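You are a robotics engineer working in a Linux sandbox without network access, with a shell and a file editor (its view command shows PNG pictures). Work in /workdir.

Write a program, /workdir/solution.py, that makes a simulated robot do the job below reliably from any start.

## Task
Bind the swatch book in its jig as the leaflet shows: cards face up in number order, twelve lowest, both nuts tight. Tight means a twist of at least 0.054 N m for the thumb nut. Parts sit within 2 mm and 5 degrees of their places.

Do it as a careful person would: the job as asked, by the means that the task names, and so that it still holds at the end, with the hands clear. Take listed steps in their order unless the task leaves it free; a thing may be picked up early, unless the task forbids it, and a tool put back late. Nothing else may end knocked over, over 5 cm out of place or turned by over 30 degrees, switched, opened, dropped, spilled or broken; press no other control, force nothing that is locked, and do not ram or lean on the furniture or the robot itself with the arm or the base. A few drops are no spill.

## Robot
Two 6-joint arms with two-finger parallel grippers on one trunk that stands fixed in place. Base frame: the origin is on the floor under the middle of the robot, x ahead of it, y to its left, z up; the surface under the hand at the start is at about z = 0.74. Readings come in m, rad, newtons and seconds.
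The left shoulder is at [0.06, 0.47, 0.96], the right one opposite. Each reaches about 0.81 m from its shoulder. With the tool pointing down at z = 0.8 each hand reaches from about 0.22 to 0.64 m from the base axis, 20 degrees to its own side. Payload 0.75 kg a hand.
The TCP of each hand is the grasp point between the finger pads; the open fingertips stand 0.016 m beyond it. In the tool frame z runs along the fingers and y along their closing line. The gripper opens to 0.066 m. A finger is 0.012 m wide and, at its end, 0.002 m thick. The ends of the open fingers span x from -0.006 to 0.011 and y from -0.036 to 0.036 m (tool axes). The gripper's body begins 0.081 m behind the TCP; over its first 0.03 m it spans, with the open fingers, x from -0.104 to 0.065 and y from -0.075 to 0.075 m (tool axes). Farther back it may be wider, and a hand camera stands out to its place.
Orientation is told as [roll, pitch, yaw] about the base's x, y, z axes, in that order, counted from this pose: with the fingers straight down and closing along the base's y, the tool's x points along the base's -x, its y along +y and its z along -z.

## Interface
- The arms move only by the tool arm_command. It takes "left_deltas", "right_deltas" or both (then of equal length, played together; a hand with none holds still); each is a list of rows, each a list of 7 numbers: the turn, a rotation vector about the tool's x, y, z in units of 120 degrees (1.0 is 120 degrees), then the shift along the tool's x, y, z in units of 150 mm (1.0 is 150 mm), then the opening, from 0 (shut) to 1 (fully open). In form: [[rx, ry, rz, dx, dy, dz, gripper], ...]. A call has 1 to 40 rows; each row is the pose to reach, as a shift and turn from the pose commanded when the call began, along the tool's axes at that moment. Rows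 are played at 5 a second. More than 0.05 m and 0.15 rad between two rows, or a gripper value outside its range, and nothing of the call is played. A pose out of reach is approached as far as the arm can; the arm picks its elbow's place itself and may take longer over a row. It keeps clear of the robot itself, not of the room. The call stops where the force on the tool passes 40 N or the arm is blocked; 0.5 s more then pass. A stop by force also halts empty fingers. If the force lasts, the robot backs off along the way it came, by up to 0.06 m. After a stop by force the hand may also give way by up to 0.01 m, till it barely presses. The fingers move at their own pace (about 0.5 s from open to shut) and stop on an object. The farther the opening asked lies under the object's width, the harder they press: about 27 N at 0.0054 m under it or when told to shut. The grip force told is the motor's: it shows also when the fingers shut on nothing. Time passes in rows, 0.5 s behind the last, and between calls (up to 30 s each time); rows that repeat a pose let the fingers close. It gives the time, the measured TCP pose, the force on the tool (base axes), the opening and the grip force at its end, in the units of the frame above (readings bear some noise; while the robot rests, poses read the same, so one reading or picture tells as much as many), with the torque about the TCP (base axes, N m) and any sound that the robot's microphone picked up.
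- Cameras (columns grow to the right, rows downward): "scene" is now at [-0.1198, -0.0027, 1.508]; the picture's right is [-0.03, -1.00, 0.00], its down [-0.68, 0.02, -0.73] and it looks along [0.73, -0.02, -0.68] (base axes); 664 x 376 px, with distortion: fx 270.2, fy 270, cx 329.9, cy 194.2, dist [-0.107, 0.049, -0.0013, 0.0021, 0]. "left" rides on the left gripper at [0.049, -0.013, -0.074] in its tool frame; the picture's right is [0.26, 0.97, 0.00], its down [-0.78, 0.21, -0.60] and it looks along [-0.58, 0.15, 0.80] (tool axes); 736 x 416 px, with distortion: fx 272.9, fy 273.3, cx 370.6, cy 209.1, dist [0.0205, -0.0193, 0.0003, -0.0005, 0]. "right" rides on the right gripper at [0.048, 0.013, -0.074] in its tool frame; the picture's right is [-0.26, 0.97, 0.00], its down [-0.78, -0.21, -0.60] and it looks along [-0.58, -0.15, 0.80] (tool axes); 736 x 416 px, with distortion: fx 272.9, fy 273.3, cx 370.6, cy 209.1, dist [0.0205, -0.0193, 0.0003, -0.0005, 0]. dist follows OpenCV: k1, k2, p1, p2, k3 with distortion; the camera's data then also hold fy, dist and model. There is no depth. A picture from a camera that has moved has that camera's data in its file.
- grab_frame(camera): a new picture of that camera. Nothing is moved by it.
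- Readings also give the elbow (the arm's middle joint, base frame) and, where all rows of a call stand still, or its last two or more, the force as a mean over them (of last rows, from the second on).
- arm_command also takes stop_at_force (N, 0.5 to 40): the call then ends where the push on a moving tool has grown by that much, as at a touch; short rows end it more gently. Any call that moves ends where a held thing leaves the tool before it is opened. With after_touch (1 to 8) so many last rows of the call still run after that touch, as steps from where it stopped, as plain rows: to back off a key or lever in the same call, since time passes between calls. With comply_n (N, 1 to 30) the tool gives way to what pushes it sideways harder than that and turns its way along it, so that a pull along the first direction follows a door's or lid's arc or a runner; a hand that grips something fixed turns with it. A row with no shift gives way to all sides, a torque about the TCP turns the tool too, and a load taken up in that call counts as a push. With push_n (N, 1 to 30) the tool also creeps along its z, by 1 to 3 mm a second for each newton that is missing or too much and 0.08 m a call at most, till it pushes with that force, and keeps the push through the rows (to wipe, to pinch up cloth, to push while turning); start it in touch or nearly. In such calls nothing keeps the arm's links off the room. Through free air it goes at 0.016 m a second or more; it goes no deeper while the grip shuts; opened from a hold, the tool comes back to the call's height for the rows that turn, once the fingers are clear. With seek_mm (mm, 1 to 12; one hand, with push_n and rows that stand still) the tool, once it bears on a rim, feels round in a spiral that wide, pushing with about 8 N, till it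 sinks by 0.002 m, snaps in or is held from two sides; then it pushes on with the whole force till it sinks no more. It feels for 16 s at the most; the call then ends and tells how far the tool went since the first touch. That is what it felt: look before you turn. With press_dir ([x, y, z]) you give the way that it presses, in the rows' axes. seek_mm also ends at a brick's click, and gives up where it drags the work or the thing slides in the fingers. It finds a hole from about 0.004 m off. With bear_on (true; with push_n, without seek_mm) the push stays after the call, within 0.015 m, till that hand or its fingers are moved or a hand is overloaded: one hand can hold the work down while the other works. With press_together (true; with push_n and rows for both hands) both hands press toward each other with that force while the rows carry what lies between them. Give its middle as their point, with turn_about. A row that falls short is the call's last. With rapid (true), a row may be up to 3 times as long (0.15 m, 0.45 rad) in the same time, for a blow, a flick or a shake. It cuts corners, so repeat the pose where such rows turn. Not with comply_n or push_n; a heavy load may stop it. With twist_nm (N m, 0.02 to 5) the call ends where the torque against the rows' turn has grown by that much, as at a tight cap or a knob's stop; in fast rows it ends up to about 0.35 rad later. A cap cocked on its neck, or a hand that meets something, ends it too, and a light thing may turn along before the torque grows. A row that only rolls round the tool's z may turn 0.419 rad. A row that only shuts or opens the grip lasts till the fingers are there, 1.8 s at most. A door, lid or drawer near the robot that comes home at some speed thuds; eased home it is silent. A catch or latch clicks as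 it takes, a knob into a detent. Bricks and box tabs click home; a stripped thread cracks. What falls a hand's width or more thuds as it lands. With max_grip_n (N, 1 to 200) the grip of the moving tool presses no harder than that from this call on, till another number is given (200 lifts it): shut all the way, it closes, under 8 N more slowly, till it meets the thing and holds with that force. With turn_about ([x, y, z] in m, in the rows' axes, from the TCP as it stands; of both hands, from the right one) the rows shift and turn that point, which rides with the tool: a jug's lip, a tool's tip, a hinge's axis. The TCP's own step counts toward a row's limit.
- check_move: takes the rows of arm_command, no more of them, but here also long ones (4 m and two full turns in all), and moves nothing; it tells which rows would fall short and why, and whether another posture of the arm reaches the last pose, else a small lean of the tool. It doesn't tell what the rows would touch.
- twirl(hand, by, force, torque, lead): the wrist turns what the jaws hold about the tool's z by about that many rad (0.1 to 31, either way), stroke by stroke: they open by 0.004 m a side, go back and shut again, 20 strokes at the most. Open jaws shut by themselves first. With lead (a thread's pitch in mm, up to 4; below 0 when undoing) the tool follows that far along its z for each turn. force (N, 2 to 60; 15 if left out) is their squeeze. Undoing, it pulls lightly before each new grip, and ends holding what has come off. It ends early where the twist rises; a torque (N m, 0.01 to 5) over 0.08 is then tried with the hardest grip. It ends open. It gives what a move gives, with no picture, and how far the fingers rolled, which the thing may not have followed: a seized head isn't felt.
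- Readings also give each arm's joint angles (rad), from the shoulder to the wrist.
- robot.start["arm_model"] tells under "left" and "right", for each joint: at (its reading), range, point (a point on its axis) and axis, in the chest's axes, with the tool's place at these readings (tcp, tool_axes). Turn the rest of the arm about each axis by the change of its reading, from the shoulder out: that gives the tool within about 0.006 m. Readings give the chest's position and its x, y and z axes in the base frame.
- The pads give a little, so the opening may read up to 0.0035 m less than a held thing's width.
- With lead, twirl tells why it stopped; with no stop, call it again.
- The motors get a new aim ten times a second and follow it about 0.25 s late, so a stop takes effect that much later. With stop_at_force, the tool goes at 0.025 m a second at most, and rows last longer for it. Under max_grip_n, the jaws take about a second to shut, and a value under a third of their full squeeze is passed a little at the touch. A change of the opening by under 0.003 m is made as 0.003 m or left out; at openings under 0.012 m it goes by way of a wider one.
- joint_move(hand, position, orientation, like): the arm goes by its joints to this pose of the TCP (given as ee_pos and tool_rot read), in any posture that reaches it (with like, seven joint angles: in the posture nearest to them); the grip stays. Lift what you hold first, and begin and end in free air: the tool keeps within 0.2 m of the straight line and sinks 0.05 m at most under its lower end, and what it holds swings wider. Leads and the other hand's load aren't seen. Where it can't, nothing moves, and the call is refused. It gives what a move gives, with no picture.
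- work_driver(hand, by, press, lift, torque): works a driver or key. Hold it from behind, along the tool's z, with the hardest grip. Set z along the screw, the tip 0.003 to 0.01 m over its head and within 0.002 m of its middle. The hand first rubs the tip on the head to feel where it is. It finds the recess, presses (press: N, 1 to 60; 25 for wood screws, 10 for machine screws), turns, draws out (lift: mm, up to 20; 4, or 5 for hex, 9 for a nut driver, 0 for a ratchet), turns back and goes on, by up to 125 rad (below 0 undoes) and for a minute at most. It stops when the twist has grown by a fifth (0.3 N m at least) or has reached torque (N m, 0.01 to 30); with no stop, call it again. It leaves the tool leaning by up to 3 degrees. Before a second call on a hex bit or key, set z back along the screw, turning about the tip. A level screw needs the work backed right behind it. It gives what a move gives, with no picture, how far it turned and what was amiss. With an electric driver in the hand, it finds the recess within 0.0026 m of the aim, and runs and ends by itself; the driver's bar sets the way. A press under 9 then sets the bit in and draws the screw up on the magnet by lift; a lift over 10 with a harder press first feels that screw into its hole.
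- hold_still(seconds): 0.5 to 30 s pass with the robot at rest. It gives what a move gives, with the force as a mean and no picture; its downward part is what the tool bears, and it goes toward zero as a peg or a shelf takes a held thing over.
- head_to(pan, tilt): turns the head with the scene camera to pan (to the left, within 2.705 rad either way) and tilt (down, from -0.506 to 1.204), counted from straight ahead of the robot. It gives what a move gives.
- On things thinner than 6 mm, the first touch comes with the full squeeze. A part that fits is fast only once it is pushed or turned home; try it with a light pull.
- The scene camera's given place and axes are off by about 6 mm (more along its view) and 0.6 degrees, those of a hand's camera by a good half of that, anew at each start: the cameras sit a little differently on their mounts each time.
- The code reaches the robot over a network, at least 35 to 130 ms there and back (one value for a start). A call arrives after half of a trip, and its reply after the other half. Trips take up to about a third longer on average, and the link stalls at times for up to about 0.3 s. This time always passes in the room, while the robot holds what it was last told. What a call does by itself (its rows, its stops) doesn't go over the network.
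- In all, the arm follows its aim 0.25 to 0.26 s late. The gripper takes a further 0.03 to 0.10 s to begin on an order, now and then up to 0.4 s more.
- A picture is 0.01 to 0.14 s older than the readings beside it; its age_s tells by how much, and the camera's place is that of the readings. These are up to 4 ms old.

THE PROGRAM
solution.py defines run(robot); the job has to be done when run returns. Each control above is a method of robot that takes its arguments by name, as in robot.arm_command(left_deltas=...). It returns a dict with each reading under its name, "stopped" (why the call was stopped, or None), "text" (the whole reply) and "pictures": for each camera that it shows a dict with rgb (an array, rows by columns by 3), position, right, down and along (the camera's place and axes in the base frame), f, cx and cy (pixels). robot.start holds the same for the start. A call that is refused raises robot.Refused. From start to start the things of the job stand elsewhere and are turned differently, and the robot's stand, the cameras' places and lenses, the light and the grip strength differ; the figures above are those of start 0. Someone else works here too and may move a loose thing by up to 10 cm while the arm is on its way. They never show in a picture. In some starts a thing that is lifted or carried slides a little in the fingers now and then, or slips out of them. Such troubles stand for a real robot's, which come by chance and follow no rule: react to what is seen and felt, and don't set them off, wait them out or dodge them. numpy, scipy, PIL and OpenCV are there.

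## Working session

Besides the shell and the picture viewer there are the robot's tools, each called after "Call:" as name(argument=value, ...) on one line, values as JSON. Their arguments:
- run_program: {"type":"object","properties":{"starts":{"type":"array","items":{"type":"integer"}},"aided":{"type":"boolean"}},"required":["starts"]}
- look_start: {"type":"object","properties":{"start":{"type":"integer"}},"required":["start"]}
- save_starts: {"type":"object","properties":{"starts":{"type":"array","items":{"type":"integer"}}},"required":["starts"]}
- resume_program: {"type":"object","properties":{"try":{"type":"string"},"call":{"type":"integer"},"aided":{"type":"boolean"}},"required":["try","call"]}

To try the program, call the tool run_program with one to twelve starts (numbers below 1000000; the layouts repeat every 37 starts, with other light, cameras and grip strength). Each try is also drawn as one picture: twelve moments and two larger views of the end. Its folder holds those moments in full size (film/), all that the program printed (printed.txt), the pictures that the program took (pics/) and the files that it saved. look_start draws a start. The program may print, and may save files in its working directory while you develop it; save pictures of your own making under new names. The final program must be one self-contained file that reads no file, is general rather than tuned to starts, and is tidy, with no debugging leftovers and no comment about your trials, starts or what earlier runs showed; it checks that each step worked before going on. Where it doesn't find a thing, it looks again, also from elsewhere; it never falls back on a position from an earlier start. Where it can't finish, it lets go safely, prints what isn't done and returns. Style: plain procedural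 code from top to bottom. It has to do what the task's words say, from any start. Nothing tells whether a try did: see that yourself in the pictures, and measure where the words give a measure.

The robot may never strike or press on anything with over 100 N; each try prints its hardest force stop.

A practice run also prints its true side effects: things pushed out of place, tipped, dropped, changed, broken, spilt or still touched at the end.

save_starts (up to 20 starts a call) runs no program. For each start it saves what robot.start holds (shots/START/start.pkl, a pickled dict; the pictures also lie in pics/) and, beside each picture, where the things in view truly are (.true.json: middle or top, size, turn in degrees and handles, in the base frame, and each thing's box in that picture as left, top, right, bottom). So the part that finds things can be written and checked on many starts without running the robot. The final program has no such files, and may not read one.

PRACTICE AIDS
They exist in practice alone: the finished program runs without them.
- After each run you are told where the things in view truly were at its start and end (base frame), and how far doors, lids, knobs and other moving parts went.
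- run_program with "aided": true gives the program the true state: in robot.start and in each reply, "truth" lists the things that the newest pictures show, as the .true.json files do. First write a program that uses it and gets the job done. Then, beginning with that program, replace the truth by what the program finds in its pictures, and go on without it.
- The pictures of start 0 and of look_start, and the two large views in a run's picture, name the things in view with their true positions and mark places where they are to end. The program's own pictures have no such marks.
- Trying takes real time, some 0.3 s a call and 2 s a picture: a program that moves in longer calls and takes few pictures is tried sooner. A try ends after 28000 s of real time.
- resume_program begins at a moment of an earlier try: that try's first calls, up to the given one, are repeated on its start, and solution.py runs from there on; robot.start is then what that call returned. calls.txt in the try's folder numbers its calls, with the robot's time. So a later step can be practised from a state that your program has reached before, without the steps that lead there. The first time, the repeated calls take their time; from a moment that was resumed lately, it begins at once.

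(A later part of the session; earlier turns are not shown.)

```bash
cd /workdir; cat src/g_plan.py src/h_hand.py
```

```text
# ---------------------------------------------------------------- planning grasps

# Points on one finger (y from its inner face) and on the gripper's body, in the tool frame.
FINGER_POINTS = np.array([(x, y, z) for z, xs, out in ((15.5, (-1, 3.5, 8.3), 2.3), (10, (-3, 3.5, 9.5), 4.8),
                                                       (2, (-6, 2, 11), 8), (-8, (-9.5, 2, 13), 12), (-20, (-14, -4, 6, 16), 17),
                                                       (-35, (-19, -7, 6, 19), 24), (-50, (-24, -8, 10, 30), 30))
                          for x in xs for y in (0, out / 2, out)]) * MM
BODY_POINTS = np.array([(x, y, z) for x in (-104, -70, -35, 0, 35, 65) for y in range(-75, 76, 25) for z in (-81, -111)]
                       + [(x, y, -68) for x in (35, 50, 65) for y in (-30, 0, 30)]) * MM
HOVER = 30 * MM                                 # of the fingertips over a thing, for a last look
LEANS = np.arange(-45, 46, 5) * DEG


def ground(job, points, margin=0.0, without=()):
    """The height of whatever stands on the table at or within a margin of the points."""
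    heights, flat = np.full(points.shape[:-1], TABLE), points[..., :2].reshape(-1, 2)
    for thing in job.things:
        if thing.T is None or thing in without \
                or norm(np.clip(thing.T[:2, 3], flat.min(0), flat.max(0)) - thing.T[:2, 3]) > thing.shape.radius + margin:
            continue
        into = inv(thing.T[:2, :2]).T
        for z, box in thing.shape.tops:
            origin = apply(thing.T, UP * z)
            local = (points[..., :2] - origin[:2]) @ into
            top = origin[2] + local @ thing.T[2, :2]
            heights = np.where(inside(local[..., 0], local[..., 1], box, margin), np.maximum(heights, top), heights)
    return heights


def footprint(shape, spacing=4 * MM):
    """Points all over a part's face."""
    xs, ys = (np.linspace(*ends, int(np.ptp(ends) / spacing) + 1) for ends in shape.box.reshape(2, 2))
    return np.array([(x, y, 0.0) for x in xs for y in ys])


def finger_points(opening):
    return np.vstack([(FINGER_POINTS + (0, opening / 2, 0)) * (1, side, 1) for side in (1, -1)])


def is_clear(job, points, margin, without=()):
    return np.all(points[:, 2] > ground(job, points, margin, without) - 0.6 * MM)


def headroom(job, arm, T, margin):
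    """How far a hand at T would have to rise for itself and its load to clear what stands within a margin."""
    load = apply(arm.in_hand, footprint(arm.held.shape, 10 * MM) - UP * arm.held.shape.thick)
    points = apply(T, np.vstack([load, finger_points(arm.opening), BODY_POINTS]))
    return (ground(job, points, margin, [job.leaflet]) - points[:, 2]).max()


def crowding(job, thing, hand, width, opening):
    """A cost that grows as the fingers come closer to other things; endless if the hand would hit one."""
    if is_clear(job, apply(hand, BODY_POINTS) - UP * 8 * MM, 12 * MM):
        for cost, margin in ((0.0, 2.9 * MM), (1.0, 1.9 * MM), (3.0, 0.9 * MM)):
            if is_clear(job, apply(hand, finger_points(opening)), margin) \
                    and is_clear(job, apply(hand, finger_points(width)), margin, book_of(job)[1:] if thing.placed else [thing]):
                return cost
    return np.inf


def strain(arm, hand, rise):
    """A cost that grows as the arm nears its limits at a pose and up to a rise above it; endless beyond them."""
    farthest = max(stretch(arm, hand), stretch(arm, shifted(hand, z=rise)))
    if farthest > REACH or too_near(hand) or abs(rolled := roll_and_lean(arm, hand)[0]) > 165 * DEG:
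        return np.inf
    away, sense = wrist_centre(hand) - arm.shoulder, np.sign(arm.axes[0, 2])
    q = joints_for(arm, hand, np.r_[sense * np.arctan2(away[1], away[0]), arm.home[1:3], 0, arm.home[4], -sense * rolled])
    if off_by(hand, true_pose(arm, q)) > 0.5 * MM or q[1] > arm.limits[1, 1] - 1.5 * DEG or q[4] < 12 * DEG \
            or abs(q[5]) > 168 * DEG:
        return np.inf
    return max(0.0, farthest - REACH + 0.025) / 0.012 + max(0.0, 30 * DEG - q[4]) / (10 * DEG) + (rolled / np.pi) ** 2


def within_reach(arm, hand, pivot):
    """A hand pose, pitched a little about its closing line through a pivot if the arm is too short for it."""
    for angle in np.array([0, 3, -3, 6, -6, 9, -9]) * DEG:
        pitched = pose(pivot, turn(hand[:3, 1] * angle)) @ pose(-pivot) @ hand
        if strain(arm, pitched, 15 * MM) < np.inf:
            return pitched
    raise Trouble(f"the {arm.held.name} has shifted too far in the fingers")


def grasps(job, thing, leans=LEANS, grips=None):
    """All ways to take a thing that the arms are long enough for, in its own frame, the best first."""
    options = []
    for hold, lean in itertools.product(grips or thing.shape.grips, leans):
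        across = turn(UP * hold.yaw)[:, 1]
        for rank, depth in enumerate(hold.depths):
            hand = hand_pose(hold.at + UP * (4.7 * MM * abs(np.sin(lean)) - depth), hold.yaw, across * lean)
            hand = hand @ pose(UP * hold.inset)
            if thing.shape is NUT and lean == 0:
                hand[:2, 3] = 0
            options += [Record(arm=arm, hand=hand, width=hold.width, opening=hold.opening, depth=depth, firm=hold.firm,
                               rise=max(depth, 6 * MM),
                               cost=hold.cost + 0.7 * rank + (lean / (22 * DEG)) ** 2, effort=None)
                        for arm in job.arms if stretch(arm, thing.T @ hand) < REACH]
    return sorted(options, key=lambda option: option.cost)


def weigh_pickup(job, thing, option):
    """Work out, once, what it costs to get the fingers to a grasp and how far they open for it."""
    if option.effort is None:
        hand, option.effort = thing.T @ option.hand, np.inf
        start = strain(option.arm, hand, option.rise + HOVER)
        for extra, opening in ((0.0, option.opening), (0.8, option.width + 6 * MM)):
            if start + extra < option.effort:
                effort = start + extra + crowding(job, thing, hand, option.width, opening)
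                if effort < option.effort:
                    option.effort, option.opening = effort, opening
    return option.effort


def plan_grasp(job, thing, options, goals, landing=False):
    """The best of the grasps with which the hand also gets to one of the goals; or None.

    With landing, the thing is only set down at the goal, where the fingers need room too.
    """
    best, least, patience = None, np.inf, 40
    for option in options:
        if option.cost >= least or not patience:
            break
        arm = option.arm
        ends = [k for k, goal in enumerate(goals) if stretch(arm, goal @ option.hand) < REACH and (landing or option.firm)]
        if not ends or option.cost + weigh_pickup(job, thing, option) >= least:
            continue
        patience -= landing
        for k in ends:
            hand = goals[k] @ option.hand
            cost = option.cost + option.effort + strain(arm, hand, 0.06)
            if cost < least and not (landing and crowding(job, thing, hand, option.width, option.opening) > 0):
                best, least = Record(**vars(option), goal=k, total=cost), cost
    return best


def free_spots(job, thing, yaw):
    """Poses at which a part would lie flat and free on the boards, on the cards or on the book's front cover."""
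    shape, spots = thing.shape, []
    cards = [other for other in job.things if other.shape in (CARD, FRONT) and not other.placed and other is not thing]
    areas = [(board.T, board.shape.box - np.sign(board.shape.box) * 15 * MM) for board in job.boards]
    areas += [(job.front.T, rectangle(22, 0, 15, 0))] * job.front.placed
    centres = np.vstack([apply(T, footprint(Record(box=box), 14 * MM)) for T, box in areas])
    face = footprint(shape, 5 * MM if shape.box is PLATE else 3 * MM)
    points = centres[:, None] + apply(level_pose(0, 0, 0, yaw), face)
    levels = ground(job, points, 7 * MM, [thing]).max(1)
    borne = ground(job, points, -1.5 * MM, [thing]) > levels[:, None] - 1 * MM
    on_cards = (ground(job, points, 12 * MM, [other for other in job.things if other not in cards]) > TABLE).any(1)
    spread = 0.4 * shape.box[1::2] + (8 * MM * (shape is BACK), 0)
    quarters = [np.all(face[:, :2] * signs > spread, axis=1) for signs in itertools.product((1, -1), repeat=2)]
    for centre, level, touching, covering in zip(centres, levels, borne, on_cards):
        if level > TABLE + 3 * MM and all(touching[quarter].any() for quarter in quarters) and (shape is BACK or not covering):
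            spots.append((0.2 * covering - 0.1 * touching.mean(), level_pose(*centre[:2], level + shape.thick, yaw)))
    return spots


# ---------------------------------------------------------------- handling

def fit_in_hand(job, arm):
    """Measure how the hand holds its thing.  Gives the view, with the thing masked out."""
    view, thing = hand_view(arm), arm.held
    doubt = np.r_[3 * MM, 0.4 * MM + 0.02 * abs(arm.in_hand[0, 3]), 1.5 * MM, 1.5 * DEG, 3 * DEG, 1.5 * DEG]
    fits = [fit_thing(job, [view], thing, arm.T @ arm.in_hand, doubt, True)]
    if fits[0].score < SURE:
        slips = [pose(np.array(shift) * MM) for shift in ((5, 0, 0), (-5, 0, 0), (0, 0, 5), (0, 0, -5))]
        slips += [pose(TIP, turn((0, angle * DEG, 0))) @ pose(-TIP) for angle in (-24, -12, 12, 24) if thing.shape is not NUT]
        fits[0].score += 0.06
        fits = ranked(fits + [fit_thing(job, [view], thing, arm.T @ slip @ arm.in_hand, doubt, True) for slip in slips])
    if fits[0].score < 0.62:
        raise Trouble(f"the hand does not show the {thing.name} as it should")
    arm.in_hand = inv(arm.T) @ fits[0].T
    mask_out(view, apply(fits[0].T, corners_of(thing.shape)), 3)
    return view


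def way_out(job, thing):
    """The shortest slide that brings a thing out from under others."""
    face = apply(thing.T, footprint(thing.shape))
    below = [other for other in job.things if other.shape not in (CARD, FRONT) or other.placed or other is thing]
    for length, angle in itertools.product(np.arange(0, 60, 5) * MM, ALL_ROUND):
        slide = length * np.array([np.cos(angle), np.sin(angle), 0])
        if np.all(ground(job, face + slide, 1 * MM + 2 * MM * (length > 0), below) < face[:, 2] + 3 * MM):
            return slide
    return np.zeros(3)


def reach_for(job, thing, grasp):
    """Look at a thing from above its grasp, and bring the fingers down to that."""
    arm, planned, shape = grasp.arm, thing.T, thing.shape
    arm.grip = grasp.opening
    travel(job, arm, shifted(planned @ grasp.hand, z=grasp.rise + HOVER))
    if thing in job.parts:
        if not sight(job, view_of(job, arm, thing), thing):
            raise Trouble(f"the {thing.name} is not where it was")
        if thing.shape is not shape or off_by(planned @ grasp.hand, thing.T @ grasp.hand, finger_points(grasp.opening)[:9]) > 6 * MM:
            raise Moved(f"the {thing.name} lies a little differently")
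    hand = thing.T @ grasp.hand
    creep(arm, shifted(hand, z=grasp.rise + 17 * MM), 5 * MM)
    settle(arm, shifted(hand, z=grasp.rise + 5 * MM), (1.0 if thing in job.nuts or thing.placed else 1.5) * MM)
    lower(arm, hand)


def is_gripping(arm, width):
    return -4.5 * MM < arm.opening - width < 2.5 * MM


def take_hold(job, thing, grasp):
    reach_for(job, thing, grasp)
    set_grip(grasp.arm, 0, thing.shape.force)
    if not is_gripping(grasp.arm, grasp.width):
        raise Trouble(f"the fingers have missed the {thing.name}")


def lift(job, arm):
    """Raise the held thing straight up until it is clear of what is beside it."""
    creep(arm, shifted(arm.T, z=max(15 * MM, headroom(job, arm, arm.T, 3 * MM) + 6 * MM)), 5 * MM, free=False)


def pick(job, thing, grasp):
    arm = grasp.arm
    take_hold(job, thing, grasp)
    slide = way_out(job, thing)
    arm.held, arm.in_hand, arm.grasp = thing, inv(grasp.hand), grasp
    arm.in_hand[[0, 2], 3] = (inv(arm.T) @ thing.T)[[0, 2], 3]
    arm.origin, thing.T = shifted(thing.T, *slide), None
    if slide.any():
        creep(arm, shifted(arm.T, *slide[:2], 1 * MM), free=False)
    lift(job, arm)
    fit_in_hand(job, arm)


def let_go(arm, rise=35 * MM):
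    """Open the fingers and draw them straight up."""
    if arm.held:
        arm.held.T, arm.held = arm.T @ arm.in_hand, None
    set_grip(arm, max(arm.grip, arm.opening + 10 * MM))
    move(arm, shifted(arm.T, z=rise), step=8 * MM)


def set_down(job, arm, spot):
    thing = arm.held
    travel(job, arm, shifted(spot @ inv(arm.in_hand), z=25 * MM))
    fit_in_hand(job, arm)
    hand = within_reach(arm, spot @ inv(arm.in_hand), spot[:3, 3])
    creep(arm, shifted(hand, z=16 * MM), 5 * MM)
    settle(arm, shifted(hand, z=8 * MM), 2 * MM)
    lower(arm, hand)
    let_go(arm)
    thing.T = level_pose(*thing.T[:2, 3], spot[2, 3], yaw_of(thing.T))
    if not sight(job, view_of(job, arm, thing), thing):
        raise Trouble(f"the {thing.name} does not lie where it was put")


def put_aside(job, thing, goals=None, leans=LEANS):
    """Move a part to a free spot; with goals, to one from which a new grasp takes it there."""
    yaws = [yaw_of(thing.T)] if thing in job.nuts else [yaw_of(job.jig.T), yaw_of(thing.T)]
    handy = job.jig.T[:3, 3] if job.front.placed else nearer_arm(job, thing.T[:3, 3]).shoulder * (1, 0.6, 1) + (0.28, 0, 0)
    spots = [(cost + norm(spot[:2, 3] - handy[:2]) + 0.2 * k, spot) for k, yaw in enumerate(yaws)
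             for cost, spot in free_spots(job, thing, yaw)]
    tried, choice, here, options = [], None, thing.T, grasps(job, thing)
    for _, spot in sorted(spots, key=lambda spot: spot[0]):
        if any(off_by(spot, other, HOLES) < 0.035 for other in tried + [here]) or len(tried) > 15:
            continue
        tried.append(spot)
        ends = [spot @ turned for turned in thing.shape.turns]
        grasp = plan_grasp(job, thing, options, ends, landing=True)
        if not grasp and not choice and thing.shape is LYING_NUT and (shift := plan_grasp(job, thing, options, [spot], True)):
            choice = shift, spot
        if grasp:
            thing.T = spot
            onward = goals is None or plan_grasp(job, thing, grasps(job, thing, leans), goals)
            thing.T = here
            if onward or not choice:
                choice = grasp, ends[grasp.goal]
            if onward:
                break
    if not choice:
        raise Trouble(f"there is no way to take the {thing.name}")
    pick(job, thing, choice[0])
    set_down(job, choice[0].arm, choice[1])


def put_back(job, arm):
    """Lay the held thing where it came from or, if it lay badly there, on a free spot near by."""
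    spot, grasp = arm.origin, arm.grasp
    if tilt_of(spot) > 4 * DEG or spot[2, 3] > ON_RAILS + 15 * MM or arm.held.shape is NUT:
        spots = sorted((free for _, free in free_spots(job, arm.held, yaw_of(spot))), key=lambda free: off_by(free, spot))
        spot = next((free for free in spots if strain(arm, free @ grasp.hand, HOVER) < np.inf), spot)
    lift(job, arm)
    travel(job, arm, shifted(spot @ grasp.hand, z=25 * MM))
    lower(arm, shifted(spot @ grasp.hand, z=1 * MM))


def free_hands(job):
    """Put back what a hand still holds, and draw the open hands up."""
    for arm in job.arms:
        if arm.held:
            set_grip(arm, 0, arm.held.shape.force)
            if is_gripping(arm, arm.grasp.width):
                put_back(job, arm)
        if arm.grip == 0 or apply(arm.T, TIP)[2] < FREE_AIR - 10 * MM:
            let_go(arm)


def persist(job, thing, step, *arguments, attempts=10):
    """Try a step with a thing until it works.  After a mishap the hands are freed and the thing is looked for."""
    upset = False
    for attempts_left in reversed(range(attempts)):
        try:
            if upset:
                recover(job, thing)
            return step(job, *arguments)
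        except Trouble as trouble:
            if not attempts_left:
                raise
            upset = not isinstance(trouble, Moved)
            if upset:
                print(f"{trouble}; trying again")


def recover(job, thing):
    free_hands(job)
    if thing is job.jig or thing in job.parts:
        locate_book(job)
    if thing in job.parts:
        locate(job, thing)
```

```bash
cd /workdir; grep -v '^ ' runs/030_start27/log.txt | sed 's/  */ /g' | cut -c1-200 | head -150
```

```text
[745 1091s v0] sight front cover True s0.99/1.00/0.52 [408.17 55.42 67.46] y90.8 t0.0 d [-1.21 1.67 0. ] true [409. 56. 67.] y90.0 t0 
[745 1091s v0] sight jig True s0.90/0.90/0.74 [409.74 55.8 18.1 ] y90.6 t0.1 d [-0.24 0.99 0.02] true [410. 56. 17.] y90.0 t0 
[747 1099s v1] sight front cover True s0.98/0.98/0.71 [409.74 56.36 67.46] y90.5 t0.0 d [1.58 0.94 0. ] true [409. 56. 67.] y90.0 t0 
[747 1099s v1] sight jig True s1.00/1.00/0.64 [409.7 55.58 18.22] y90.6 t0.3 d [-0.04 -0.22 0.12] true [410. 56. 17.] y90.0 t0 
[747 1099s v1] POCKET [-0.21 -0.76] -0.1
[747 1099s v1] TAKE front cover left cost1.1 lean0 at [ 25. 0. -42.] w56 o66
[749 1105s v2] sight front cover True s0.99/0.99/0.83 [408.99 54.82 67.46] y90.6 t0.0 d [-0.75 -1.54 0. ] true [409. 56. 67.] y90.0 t0 
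[751 1108s v2] settle 1 calls [-0.56 -0.24 -0.23]
[752 1113s v2] lower 1 [0.64 0.54 0.65]
[758 1118s v2] settle 5 calls [-0.25 1. -0.46]
[762 1124s v3] sight front cover True s1.00/1.00/0.82 [408.26 55.01 67.46] y90.2 t0.0 d [-1.5 0.39 0. ] true [409. 56. 67.] y90.0 t0 
[762 1124s v3] sight jig True s0.88/0.88/0.84 [409.55 55.76 18.23] y90.6 t0.2 d [-0.15 0.18 0.01] true [410. 56. 17.] y90.0 t0 
[764 1132s v4] sight front cover True s0.99/0.99/0.82 [409.32 56.28 67.46] y90.4 t0.0 d [1.06 1.27 0. ] true [409. 56. 67.] y90.0 t0 
[764 1132s v4] sight jig True s1.00/1.00/0.69 [409.47 55.79 18.34] y90.6 t0.4 d [-0.08 0.03 0.11] true [410. 56. 17.] y90.0 t0 
[764 1132s v4] POCKET [ 0.12 -0.72] 0.3
[764 1132s v4] CHECKPOINT squared real 85s
[764 1132s v4] TAKE first nut right cost2.6 lean20 at [ 0. 0. -5.89] w14 o28
[767 1139s v5] sight first nut True s0.95/0.95/1.00 [ 453.65 -382.72 11.03] y0.5 t1.5 d [-0.23 0.64 0.05] 
[770 1144s v5] settle 2 calls [-0.52 -0.15 0.45]
[771 1146s v5] lower 1 [2.68 1.42 0.54]
[774 1149s v6] inhand s0.89/0.89/0.54 d [-0.2 -0.14 5.24] [-0.01 0.13 0. ] open 14.2 F14.4
[776 1154s v7] inhand s0.99/0.99/0.54 d [-0.24 -0.11 0.48] [ 0.03 0.11 -0.01] open 14.0 F14.7
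[780 1159s v7] lower 1 [0.66 0.29 0.35]
[783 1162s v8] sight first nut True s0.85/0.85/1.00 [408.91 69.64 77.48] y90.6 t0.0 d [-0.98 -1.43 0.02] 
[783 1162s v8] TAKE first nut left cost0.0 lean0 at [ 2.68 2.25 -7.5 ] w14 o28
[786 1170s v9] sight first nut True s0.89/0.89/1.00 [410.67 67.7 77.47] y90.6 t0.0 d [ 1.76 -1.95 -0. ] 
[791 1177s v9] settle 4 calls [ 0.69 -0.49 -0.08]
[792 1178s v9] lower 1 [-0.22 -0.1 0.53]
[795 1181s v10] inhand s0.85/0.85/0.31 d [-0.28 0.06 -0.31] [-0. 0.02 -0. ] open 14.2 F14.8
[797 1189s v11] inhand s0.83/0.77/0.31 d [-0.09 0.05 0.09] [ 0. 0.02 -0. ] open 14.2 F15.4
[797 1189s v11] posts True d [-1.27 0.13 -0.29] y91.3 z29.2 0.97/0.9 0.34/0.8 1.00/0.9 0.97/0.9 0.98/0.9
[805 1198s v11] settle 5 calls [-0.32 -0.36 0.12]
[808 1202s v11] roll 0.8 twist 0.10 dz -0.1 nut [390.49 109.3 88. ] y-153.0 t0.3
[809 1202s v12] inhand s0.96/0.96/0.28 d [-1.02 0.1 -0.46] [ 0.03 -0.1 -0. ] open 14.2 F14.4
[813 1206s v13] inhand s0.96/0.96/0.33 d [ 0.33 0.13 -0.33] [ 0. -0.07 -0. ] open 14.2 F14.1
[813 1206s v13] PULL True [-0.1 -0.1 2.39]
[825 1226s v13] rollback drift [ 0.23 -0.11 0.2 ] bias [-0.28 -0.4 0.02 -0.24 -0. 0.11]
[830 1231s v14] settle 4 calls [ 0.23 0.11 -0.72]
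[832 1233s v14] gripnut s0.92/0.98/1.00 d [0.4 0.04 0.04]
[840 1242s v14] turn 5.6 idle 0.090 [0.09 0.1 0.11 0.13 0.13 0.12 0.11 0.09] nut [390.55 110.14 88.01] y0.0 t0.0 tips 80.4->80.3 xy [-0.62 1.07] open 13.7 F30.1
[843 1247s v14] rollback drift [-0.11 0.09 0.29] bias [-0.25 -0.33 -0.14 -0.38 0.09 0.2 ]
[845 1248s v15] gripnut s0.82/0.87/1.00 d [-0.71 0.5 -0.01]
[852 1256s v15] turn 5.6 idle 0.105 [0.11 0.14 0.14 0.13 0.1 0.13 0.11] nut [389.25 111.7 87.29] y0.0 t0.0 tips 80.7->80.7 xy [ 0.29 -0.28] open 13.9 F30.0
[855 1261s v15] rollback drift [-0.21 0.01 0.3 ] bias [-0.26 -0.31 -0.12 -0.42 0.01 0.2 ]
[861 1266s v16] settle 5 calls [ 0.06 -0.34 0.06]
[863 1268s v16] gripnut s0.85/0.90/1.00 d [-0.42 0.4 -0.03]
[870 1275s v16] turn 5.6 idle 0.110 [0.12 0.14 0.12 0.13 0.11 0.13 0.09] nut [389.13 111.83 86.55] y0.0 t0.0 tips 80.0->79.6 xy [-0. -0.23] open 13.7 F30.0
[873 1281s v16] rollback drift [1.06 0.08 0.41] bias [-0.21 -0.29 -0.07 -0.39 -0.05 0.34]
[876 1282s v17] settle 2 calls [ 0.31 -0.37 0.52]
[878 1284s v17] gripnut s0.82/0.87/1.00 d [-0.13 0.25 0.02]
[887 1293s v17] turn 5.6 idle 0.115 [0.13 0.17 0.04 0.06 0.08 0.12 0.13 0.1 0.13] nut [389.05 111.87 85.86] y0.0 t0.0 tips 79.8->79.4 xy [-0.31 0.24] open 13.7 F29.9
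[890 1299s v17] rollback drift [-0.74 0.35 -0.2 ] bias [-0.25 -0.28 -0.04 -0.44 -0.2 0.39]
[895 1302s v18] settle 4 calls [-0.47 0.26 -0.2 ]
[897 1304s v18] gripnut s0.76/0.81/1.00 d [-0.1 -0.24 0.07]
[904 1312s v18] turn 5.6 idle 0.119 [0.04 0.09 0.1 0.15 0.11 0.12 0.06] nut [388.68 111.93 85.22] y0.0 t0.0 tips 78.2->77.8 xy [-0.27 0.57] open 13.9 F30.2
[907 1317s v18] rollback drift [-0.17 0.84 0.32] bias [-0.27 -0.17 -0.18 -0.27 -0.12 0.35]
[911 1320s v19] settle 3 calls [-0.01 0.32 -0.23]
[913 1322s v19] gripnut s0.81/0.86/1.00 d [-1.01 0.53 0.04]
[920 1330s v19] turn 5.6 idle 0.110 [0.05 0.12 0.1 0.12 0.1 0.08 0.15] nut [387.44 113.03 84.54] y0.0 t0.0 tips 77.6->77.4 xy [ 0.38 -0.03] open 13.7 F29.5
[923 1335s v19] rollback drift [ 0.43 -0.64 0.4 ] bias [-0.31 -0.21 -0.1 -0.23 -0.07 0.31]
[927 1338s v20] settle 3 calls [ 0.38 -0.3 0.21]
[929 1340s v20] gripnut s0.78/0.83/1.00 d [-0.27 -0.12 0.07]
[936 1347s v20] turn 5.6 idle 0.110 [0.05 0.11 0.11 0.18 0.19 0.21 0.14] nut [387.56 112.91 84.13] y0.0 t0.0 tips 77.1->77.1 xy [0.62 0.68] open 13.7 F30.1
[939 1351s v20] rollback drift [ 0.42 -0.98 0.48] bias [-0.3 -0.09 -0.23 -0.33 0.3 0.33]
[948 1359s v21] settle 8 calls [ 0.05 -0.22 0.01]
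[950 1361s v21] gripnut s0.79/0.84/1.00 d [-0.58 -0.14 0.06]
[954 1364s v21] turn 5.6 idle 0.110 [0.25 0.3 0.17 0.29] nut [387.66 113.4 84.08] y0.0 t0.0 tips 75.6->76.0 xy [0.62 2.13] open 13.8 F30.0
[961 1380s v23] close first nut 0.75 s0.83/0.94/1.00 LYING [379.96 114.42 85.07] y0.5 t6.1 
[961 1380s v23] TROUBLE the first nut is not down on the bar; trying again
[961 1380s v23] CHECKPOINT upset real 981s
[965 1391s v25] close front cover 0.79 s0.79/0.79/0.74 [405.56 59.63 67.46] y90.7 t0.0 true [405. 59. 67.] y90.0 t0
[969 1401s v27] close first nut 0.73 s0.79/0.79/1.00 [388.61 112.97 82.28] y0.0 t0.0 
[978 1415s v27] rollback drift [-0.3 0.54 0.01] bias [-0.25 -0.12 -0.16 -0.4 -0.07 0.47]
[982 1420s v28] settle 3 calls [-0.03 0.15 -0.02]
[984 1421s v28] gripnut s0.91/0.91/1.00 d [-1.91 0.83 0.06]
[988 1425s v28] turn 5.6 idle 0.075 [0.19 0.25 0.17 0.24] nut [386.7 113.8 82.24] y0.0 t0.0 tips 76.4->76.4 xy [1.68 0.4 ] open 13.8 F30.1
[991 1428s v28] rollback drift [0.1 0.33 0.11] bias [-0.23 -0.18 -0.06 -0.31 -0.26 0.42]
[1000 1435s v29] settle 8 calls [ 0.19 -0.67 -0.02]
[1002 1437s v29] gripnut s0.76/0.76/1.00 d [-2.09 -0.03 0.11]
[1006 1440s v29] turn 5.6 idle 0.121 [0.19 0.23 0.17 0.26] nut [386.32 114.15 82.25] y0.0 t0.0 tips 76.1->76.4 xy [1.84 0.75] open 13.8 F29.9
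[1013 1456s v31] close first nut 0.72 s0.83/0.94/1.00 LYING [403.84 -15.93 33.83] y0.3 t20.1 
[1013 1456s v31] TROUBLE the first nut is not down on the bar; trying again
[1013 1456s v31] CHECKPOINT upset real 1121s
[1017 1467s v33] close front cover 0.84 s0.98/0.98/0.59 [405.95 59.04 67.46] y90.5 t0.0 true [406. 59. 67.] y90.0 t0
[1022 1481s v35] close first nut 0.86 s0.86/0.86/1.00 [387.12 116.26 81.71] y0.1 t0.0 
[1022 1481s v35] TAKE first nut left cost0.0 lean0 at [-2.68 2.25 -7.5 ] w14 o28
[1025 1493s v36] sight first nut True s0.76/0.94/1.00 LYING [404.7 118.2 81.43] y89.1 t6.5 d [17.58 1.95 -0.28] 
[1025 1493s v36] TROUBLE there is no way to take the first nut; trying again
[1025 1493s v36] CHECKPOINT upset real 1154s
[1029 1503s v38] close front cover 0.92 s0.92/0.92/0.63 [405.96 59.1 67.46] y90.2 t0.0 true [406. 59. 67.] y90.0 t0
[1033 1512s v40] close first nut 0.86 s0.88/0.88/1.00 LYING [388.38 112.4 84.18] y0.0 t0.0 
[1042 1527s v40] rollback drift [-0.53 0.23 0.2 ] bias [-0.35 -0.16 -0.16 -0.3 -0.22 0.3 ]
[1047 1532s v41] settle 4 calls [ 0.46 0.41 -0.19]
[1049 1534s v41] gripnut s0.89/0.95/1.00 d [-0.38 0.11 0.03]
[1051 1537s v41] ADRIFT left _ <lambda> [383.71 109.74 92.53] y-158.8 t0.3 stopped in row 2 (left hand): the held thing left the tool; the commanded pose is now the measured o
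[1051 1537s v41] turn 5.6 idle 0.090 [0.08] nut [388. 112.51 84.11] y0.0 t0.0 tips 76.5->77.0 xy [-4.28 -2.78] open 0.0 F24.0
[1051 1537s v41] TROUBLE stopped in row 2 (left hand): the held thing left the tool; trying again
[1051 1537s v41] CHECKPOINT upset real 1222s
[1059 1551s v43] close front cover 0.81 s0.81/0.83/0.61 [411.19 62.41 67.46] y87.6 t0.0 true [411. 61. 67.] y87.0 t0
[1063 1560s v45] close first nut 0.84 s0.94/0.94/0.69 [395.74 115.4 84.22] y-0.0 t0.1 
[1072 1574s v45] rollback drift [-0.14 3.05 -5.04] bias [-0.21 -0.52 -0.45 -0.09 0.11 0.37]
[1075 1577s v46] settle 2 calls [-0.08 0.08 -1.42]
[1077 1579s v46] gripnut s0.81/0.87/1.00 d [-0.9 0.29 0.14]
[1081 1582s v46] turn 5.6 idle 0.090 [0.23 0.25 0.17 0.28] nut [394.83 115.69 84.18] y0.0 t0.0 tips 75.3->75.2 xy [2.41 2.31] open 13.8 F29.9
[1084 1586s v46] rollback drift [-0.32 0.43 -0.19] bias [-0.16 -0.66 -0.45 0.02 -0.09 0.22]
[1085 1586s v47] TROUBLE the first nut is not on its post; trying again
[1085 1586s v47] CHECKPOINT upset real 1312s
[1091 1601s v49] close front cover 0.91 s0.98/0.98/0.59 [409.94 60.92 67.46] y88.1 t0.0 true [410. 61. 67.] y88.0 t0
[1095 1611s v51] close first nut 0.00 s0.82/0.82/1.00 [0.4 0.12 0.82] 
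[1099 1623s v53] close first nut 0.74 s0.74/0.74/1.00 [389.2 116.9 83.59] y-0.0 t0.0 
[1099 1623s v53] TAKE first nut left cost0.0 lean0 at [-2.68 2.25 -7.5 ] w14 o28
[1101 1627s v54] sight first nut True s0.89/0.94/1.00 LYING [388.27 120.35 86.07] y88.6 t3.5 d [-0.93 3.45 2.48] 
[1101 1627s v54] TAKE first nut left cost3.4 lean30 at [ 0. 0. -10.15] w14 o28
[1103 1636s v55] sight first nut True s0.87/0.87/0.74 [394.22 114.86 81.86] y0.0 t0.0 d [ 5.95 -5.49 -4.21] 
[1112 1653s v55] rollback drift [ 0.82 -0.14 -0.51] bias [-0.11 -0.7 -0.47 -0.02 0.12 0.22]
[1117 1659s v56] settle 4 calls [ 0.11 -0.28 -0.74]
[1119 1661s v56] gripnut s0.85/0.85/1.00 d [-0.83 2.29 0.1 ]
[1123 1665s v56] turn 4.2 idle 0.100 [0.23 0.22 0.15 0.28] nut [393.38 117.15 81.78] y0.0 t0.0 tips 75.9->75.9 xy [3.41 1.14] open 13.8 F30.4
[1126 1668s v56] rollback drift [ 0.46 0.16 -0.69] bias [-0.08 -0.87 -0.6 0.12 0.32 0.14]
[1127 1668s v57] Traceback (most recent call last):
book.Trouble: the first nut is not on its post
```

View /workdir/runs/030_start27/film.png

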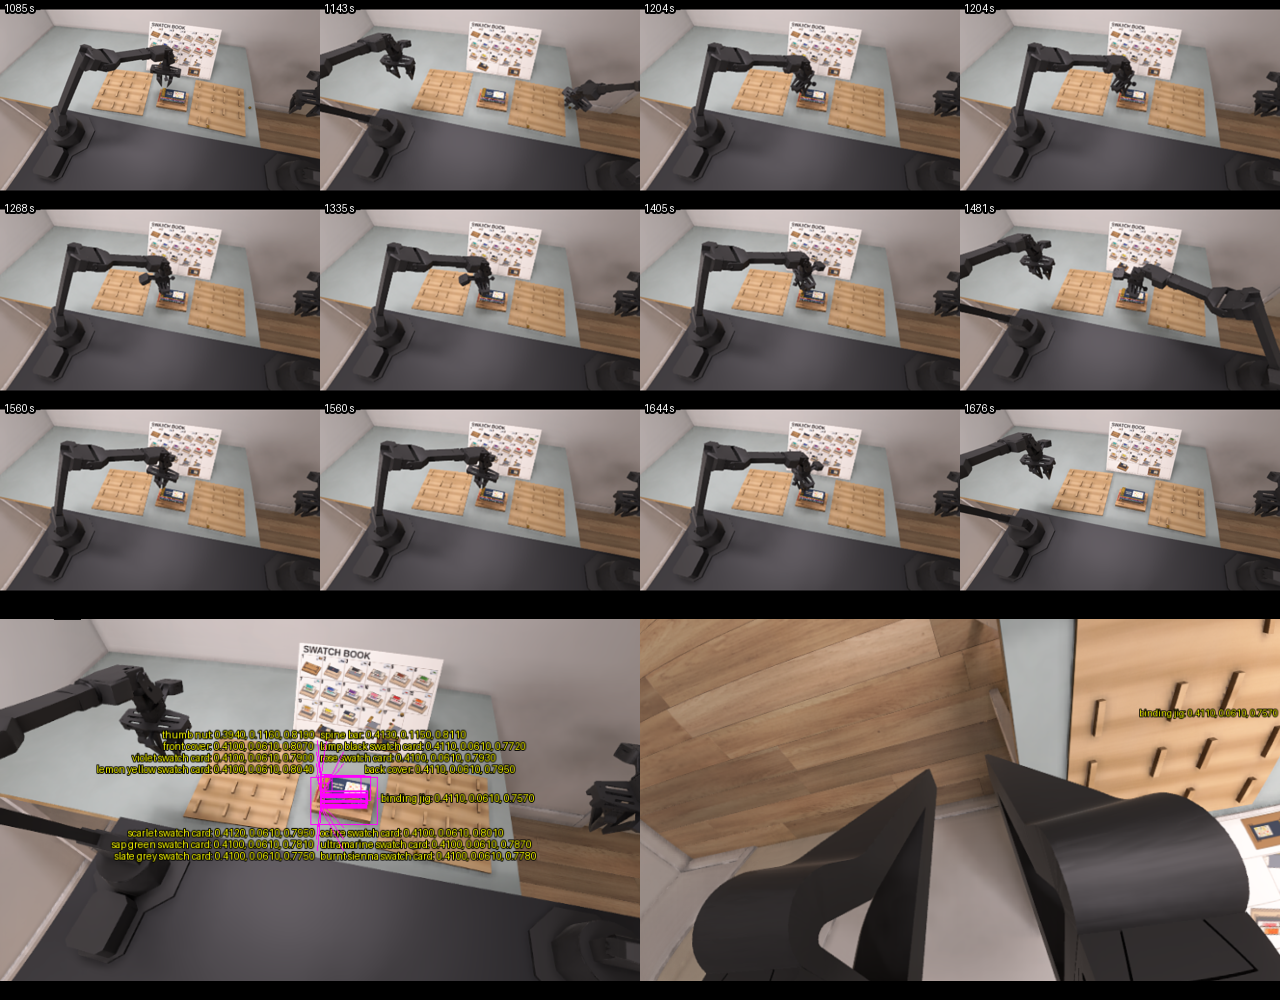

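```bash
cd /workdir; ls -l --time-style=full-iso runs/030_start27/pics | awk '{print $7,$9}' | grep png | sed 's/\.[0-9]* / /' | awk 'NR%2==0' | head -40 | tr '\n' ';'; echo; sed -n '826,860p' runs/030_start27/calls.txt | cut -c1-150; nproc; top -bn1 | head -12
```

```text
00:00:00 1022_left.png;00:00:00 1026_left.png;00:00:00 1030_left.png;00:00:00 1043_left.png;00:00:00 1075_left.png;00:00:00 1079_left.png;00:00:00 1084_right.png;00:00:00 1090_left.png;00:00:00 1094_left.png;00:00:00 1098_left.png;00:00:00 1122_left.png;00:00:00 1126_left.png;00:00:00 1139_left.png;00:00:00 1155_left.png;00:00:00 1159_left.png;00:00:00 1163_left.png;00:00:00 1167_left.png;00:00:00 1180_left.png;00:00:00 802_left.png;00:00:00 806_left.png;00:00:00 821_left.png;00:00:00 826_right.png;00:00:00 836_right.png;00:00:00 846_left.png;00:00:00 857_left.png;00:00:00 874_left.png;00:00:00 905_left.png;00:00:00 936_left.png;00:00:00 970_left.png;
826 1225.7 s grab_frame
827 1228.2 s arm_command
828 1229.1 s arm_command
829 1230.0 s arm_command
830 1231.0 s arm_command
831 1231.9 s arm_command
832 1232.9 s arm_command
833 1233.8 s arm_command
834 1234.9 s arm_command
835 1236.0 s arm_command
836 1237.1 s arm_command
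837 1238.2 s arm_command
838 1239.3 s arm_command
839 1240.5 s arm_command
840 1241.5 s arm_command
841 1242.6 s arm_command
842 1243.4 s arm_command
843 1246.9 s arm_command
844 1247.0 s grab_frame
845 1248.1 s arm_command
846 1249.3 s arm_command
847 1250.5 s arm_command
848 1251.7 s arm_command
849 1252.7 s arm_command
850 1253.8 s arm_command
851 1254.9 s arm_command
852 1256.0 s arm_command
853 1256.9 s arm_command
854 1257.8 s arm_command
855 1261.2 s arm_command
856 1261.4 s grab_frame
857 1262.3 s arm_command
858 1263.1 s arm_command
859 1264.0 s arm_command
860 1264.8 s arm_command
2
top - 01:15:51 up 15:33,  0 users,  load average: 0.08, 0.08, 0.09
Tasks: 81 total, 1 running, 80 sleep, 0 d-sleep, 0 stopped, 0 zombie
%Cpu(s):  0.0 us,  2.4 sy,  0.0 ni, 97.6 id,  0.0 wa,  0.0 hi,  0.0 si,  0.0 st 
MiB Mem :   3984.7 total,   3639.9 free,    346.7 used,    224.6 buff/cache     
MiB Swap:      0.0 total,      0.0 free,      0.0 used.   3638.0 avail Mem 

  PID USER      PR  NI    VIRT    RES    SHR S  %CPU  %MEM     TIME+ COMMAND
 8110 agent     20   0    8484   5580   3320 R   4.9   0.1   0:00.01 top
    1 root      10 -10   66092  13600   9952 S   0.0   0.3   2:02.60 process_a+
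    2 root      20   0       0      0      0 S   0.0   0.0   0:00.00 kthreadd
    3 root      20   0       0      0      0 S   0.0   0.0   0:00.00 pool_work+
    4 root       0 -20       0      0      0 I   0.0   0.0   0:00.00 kworker/R+
```

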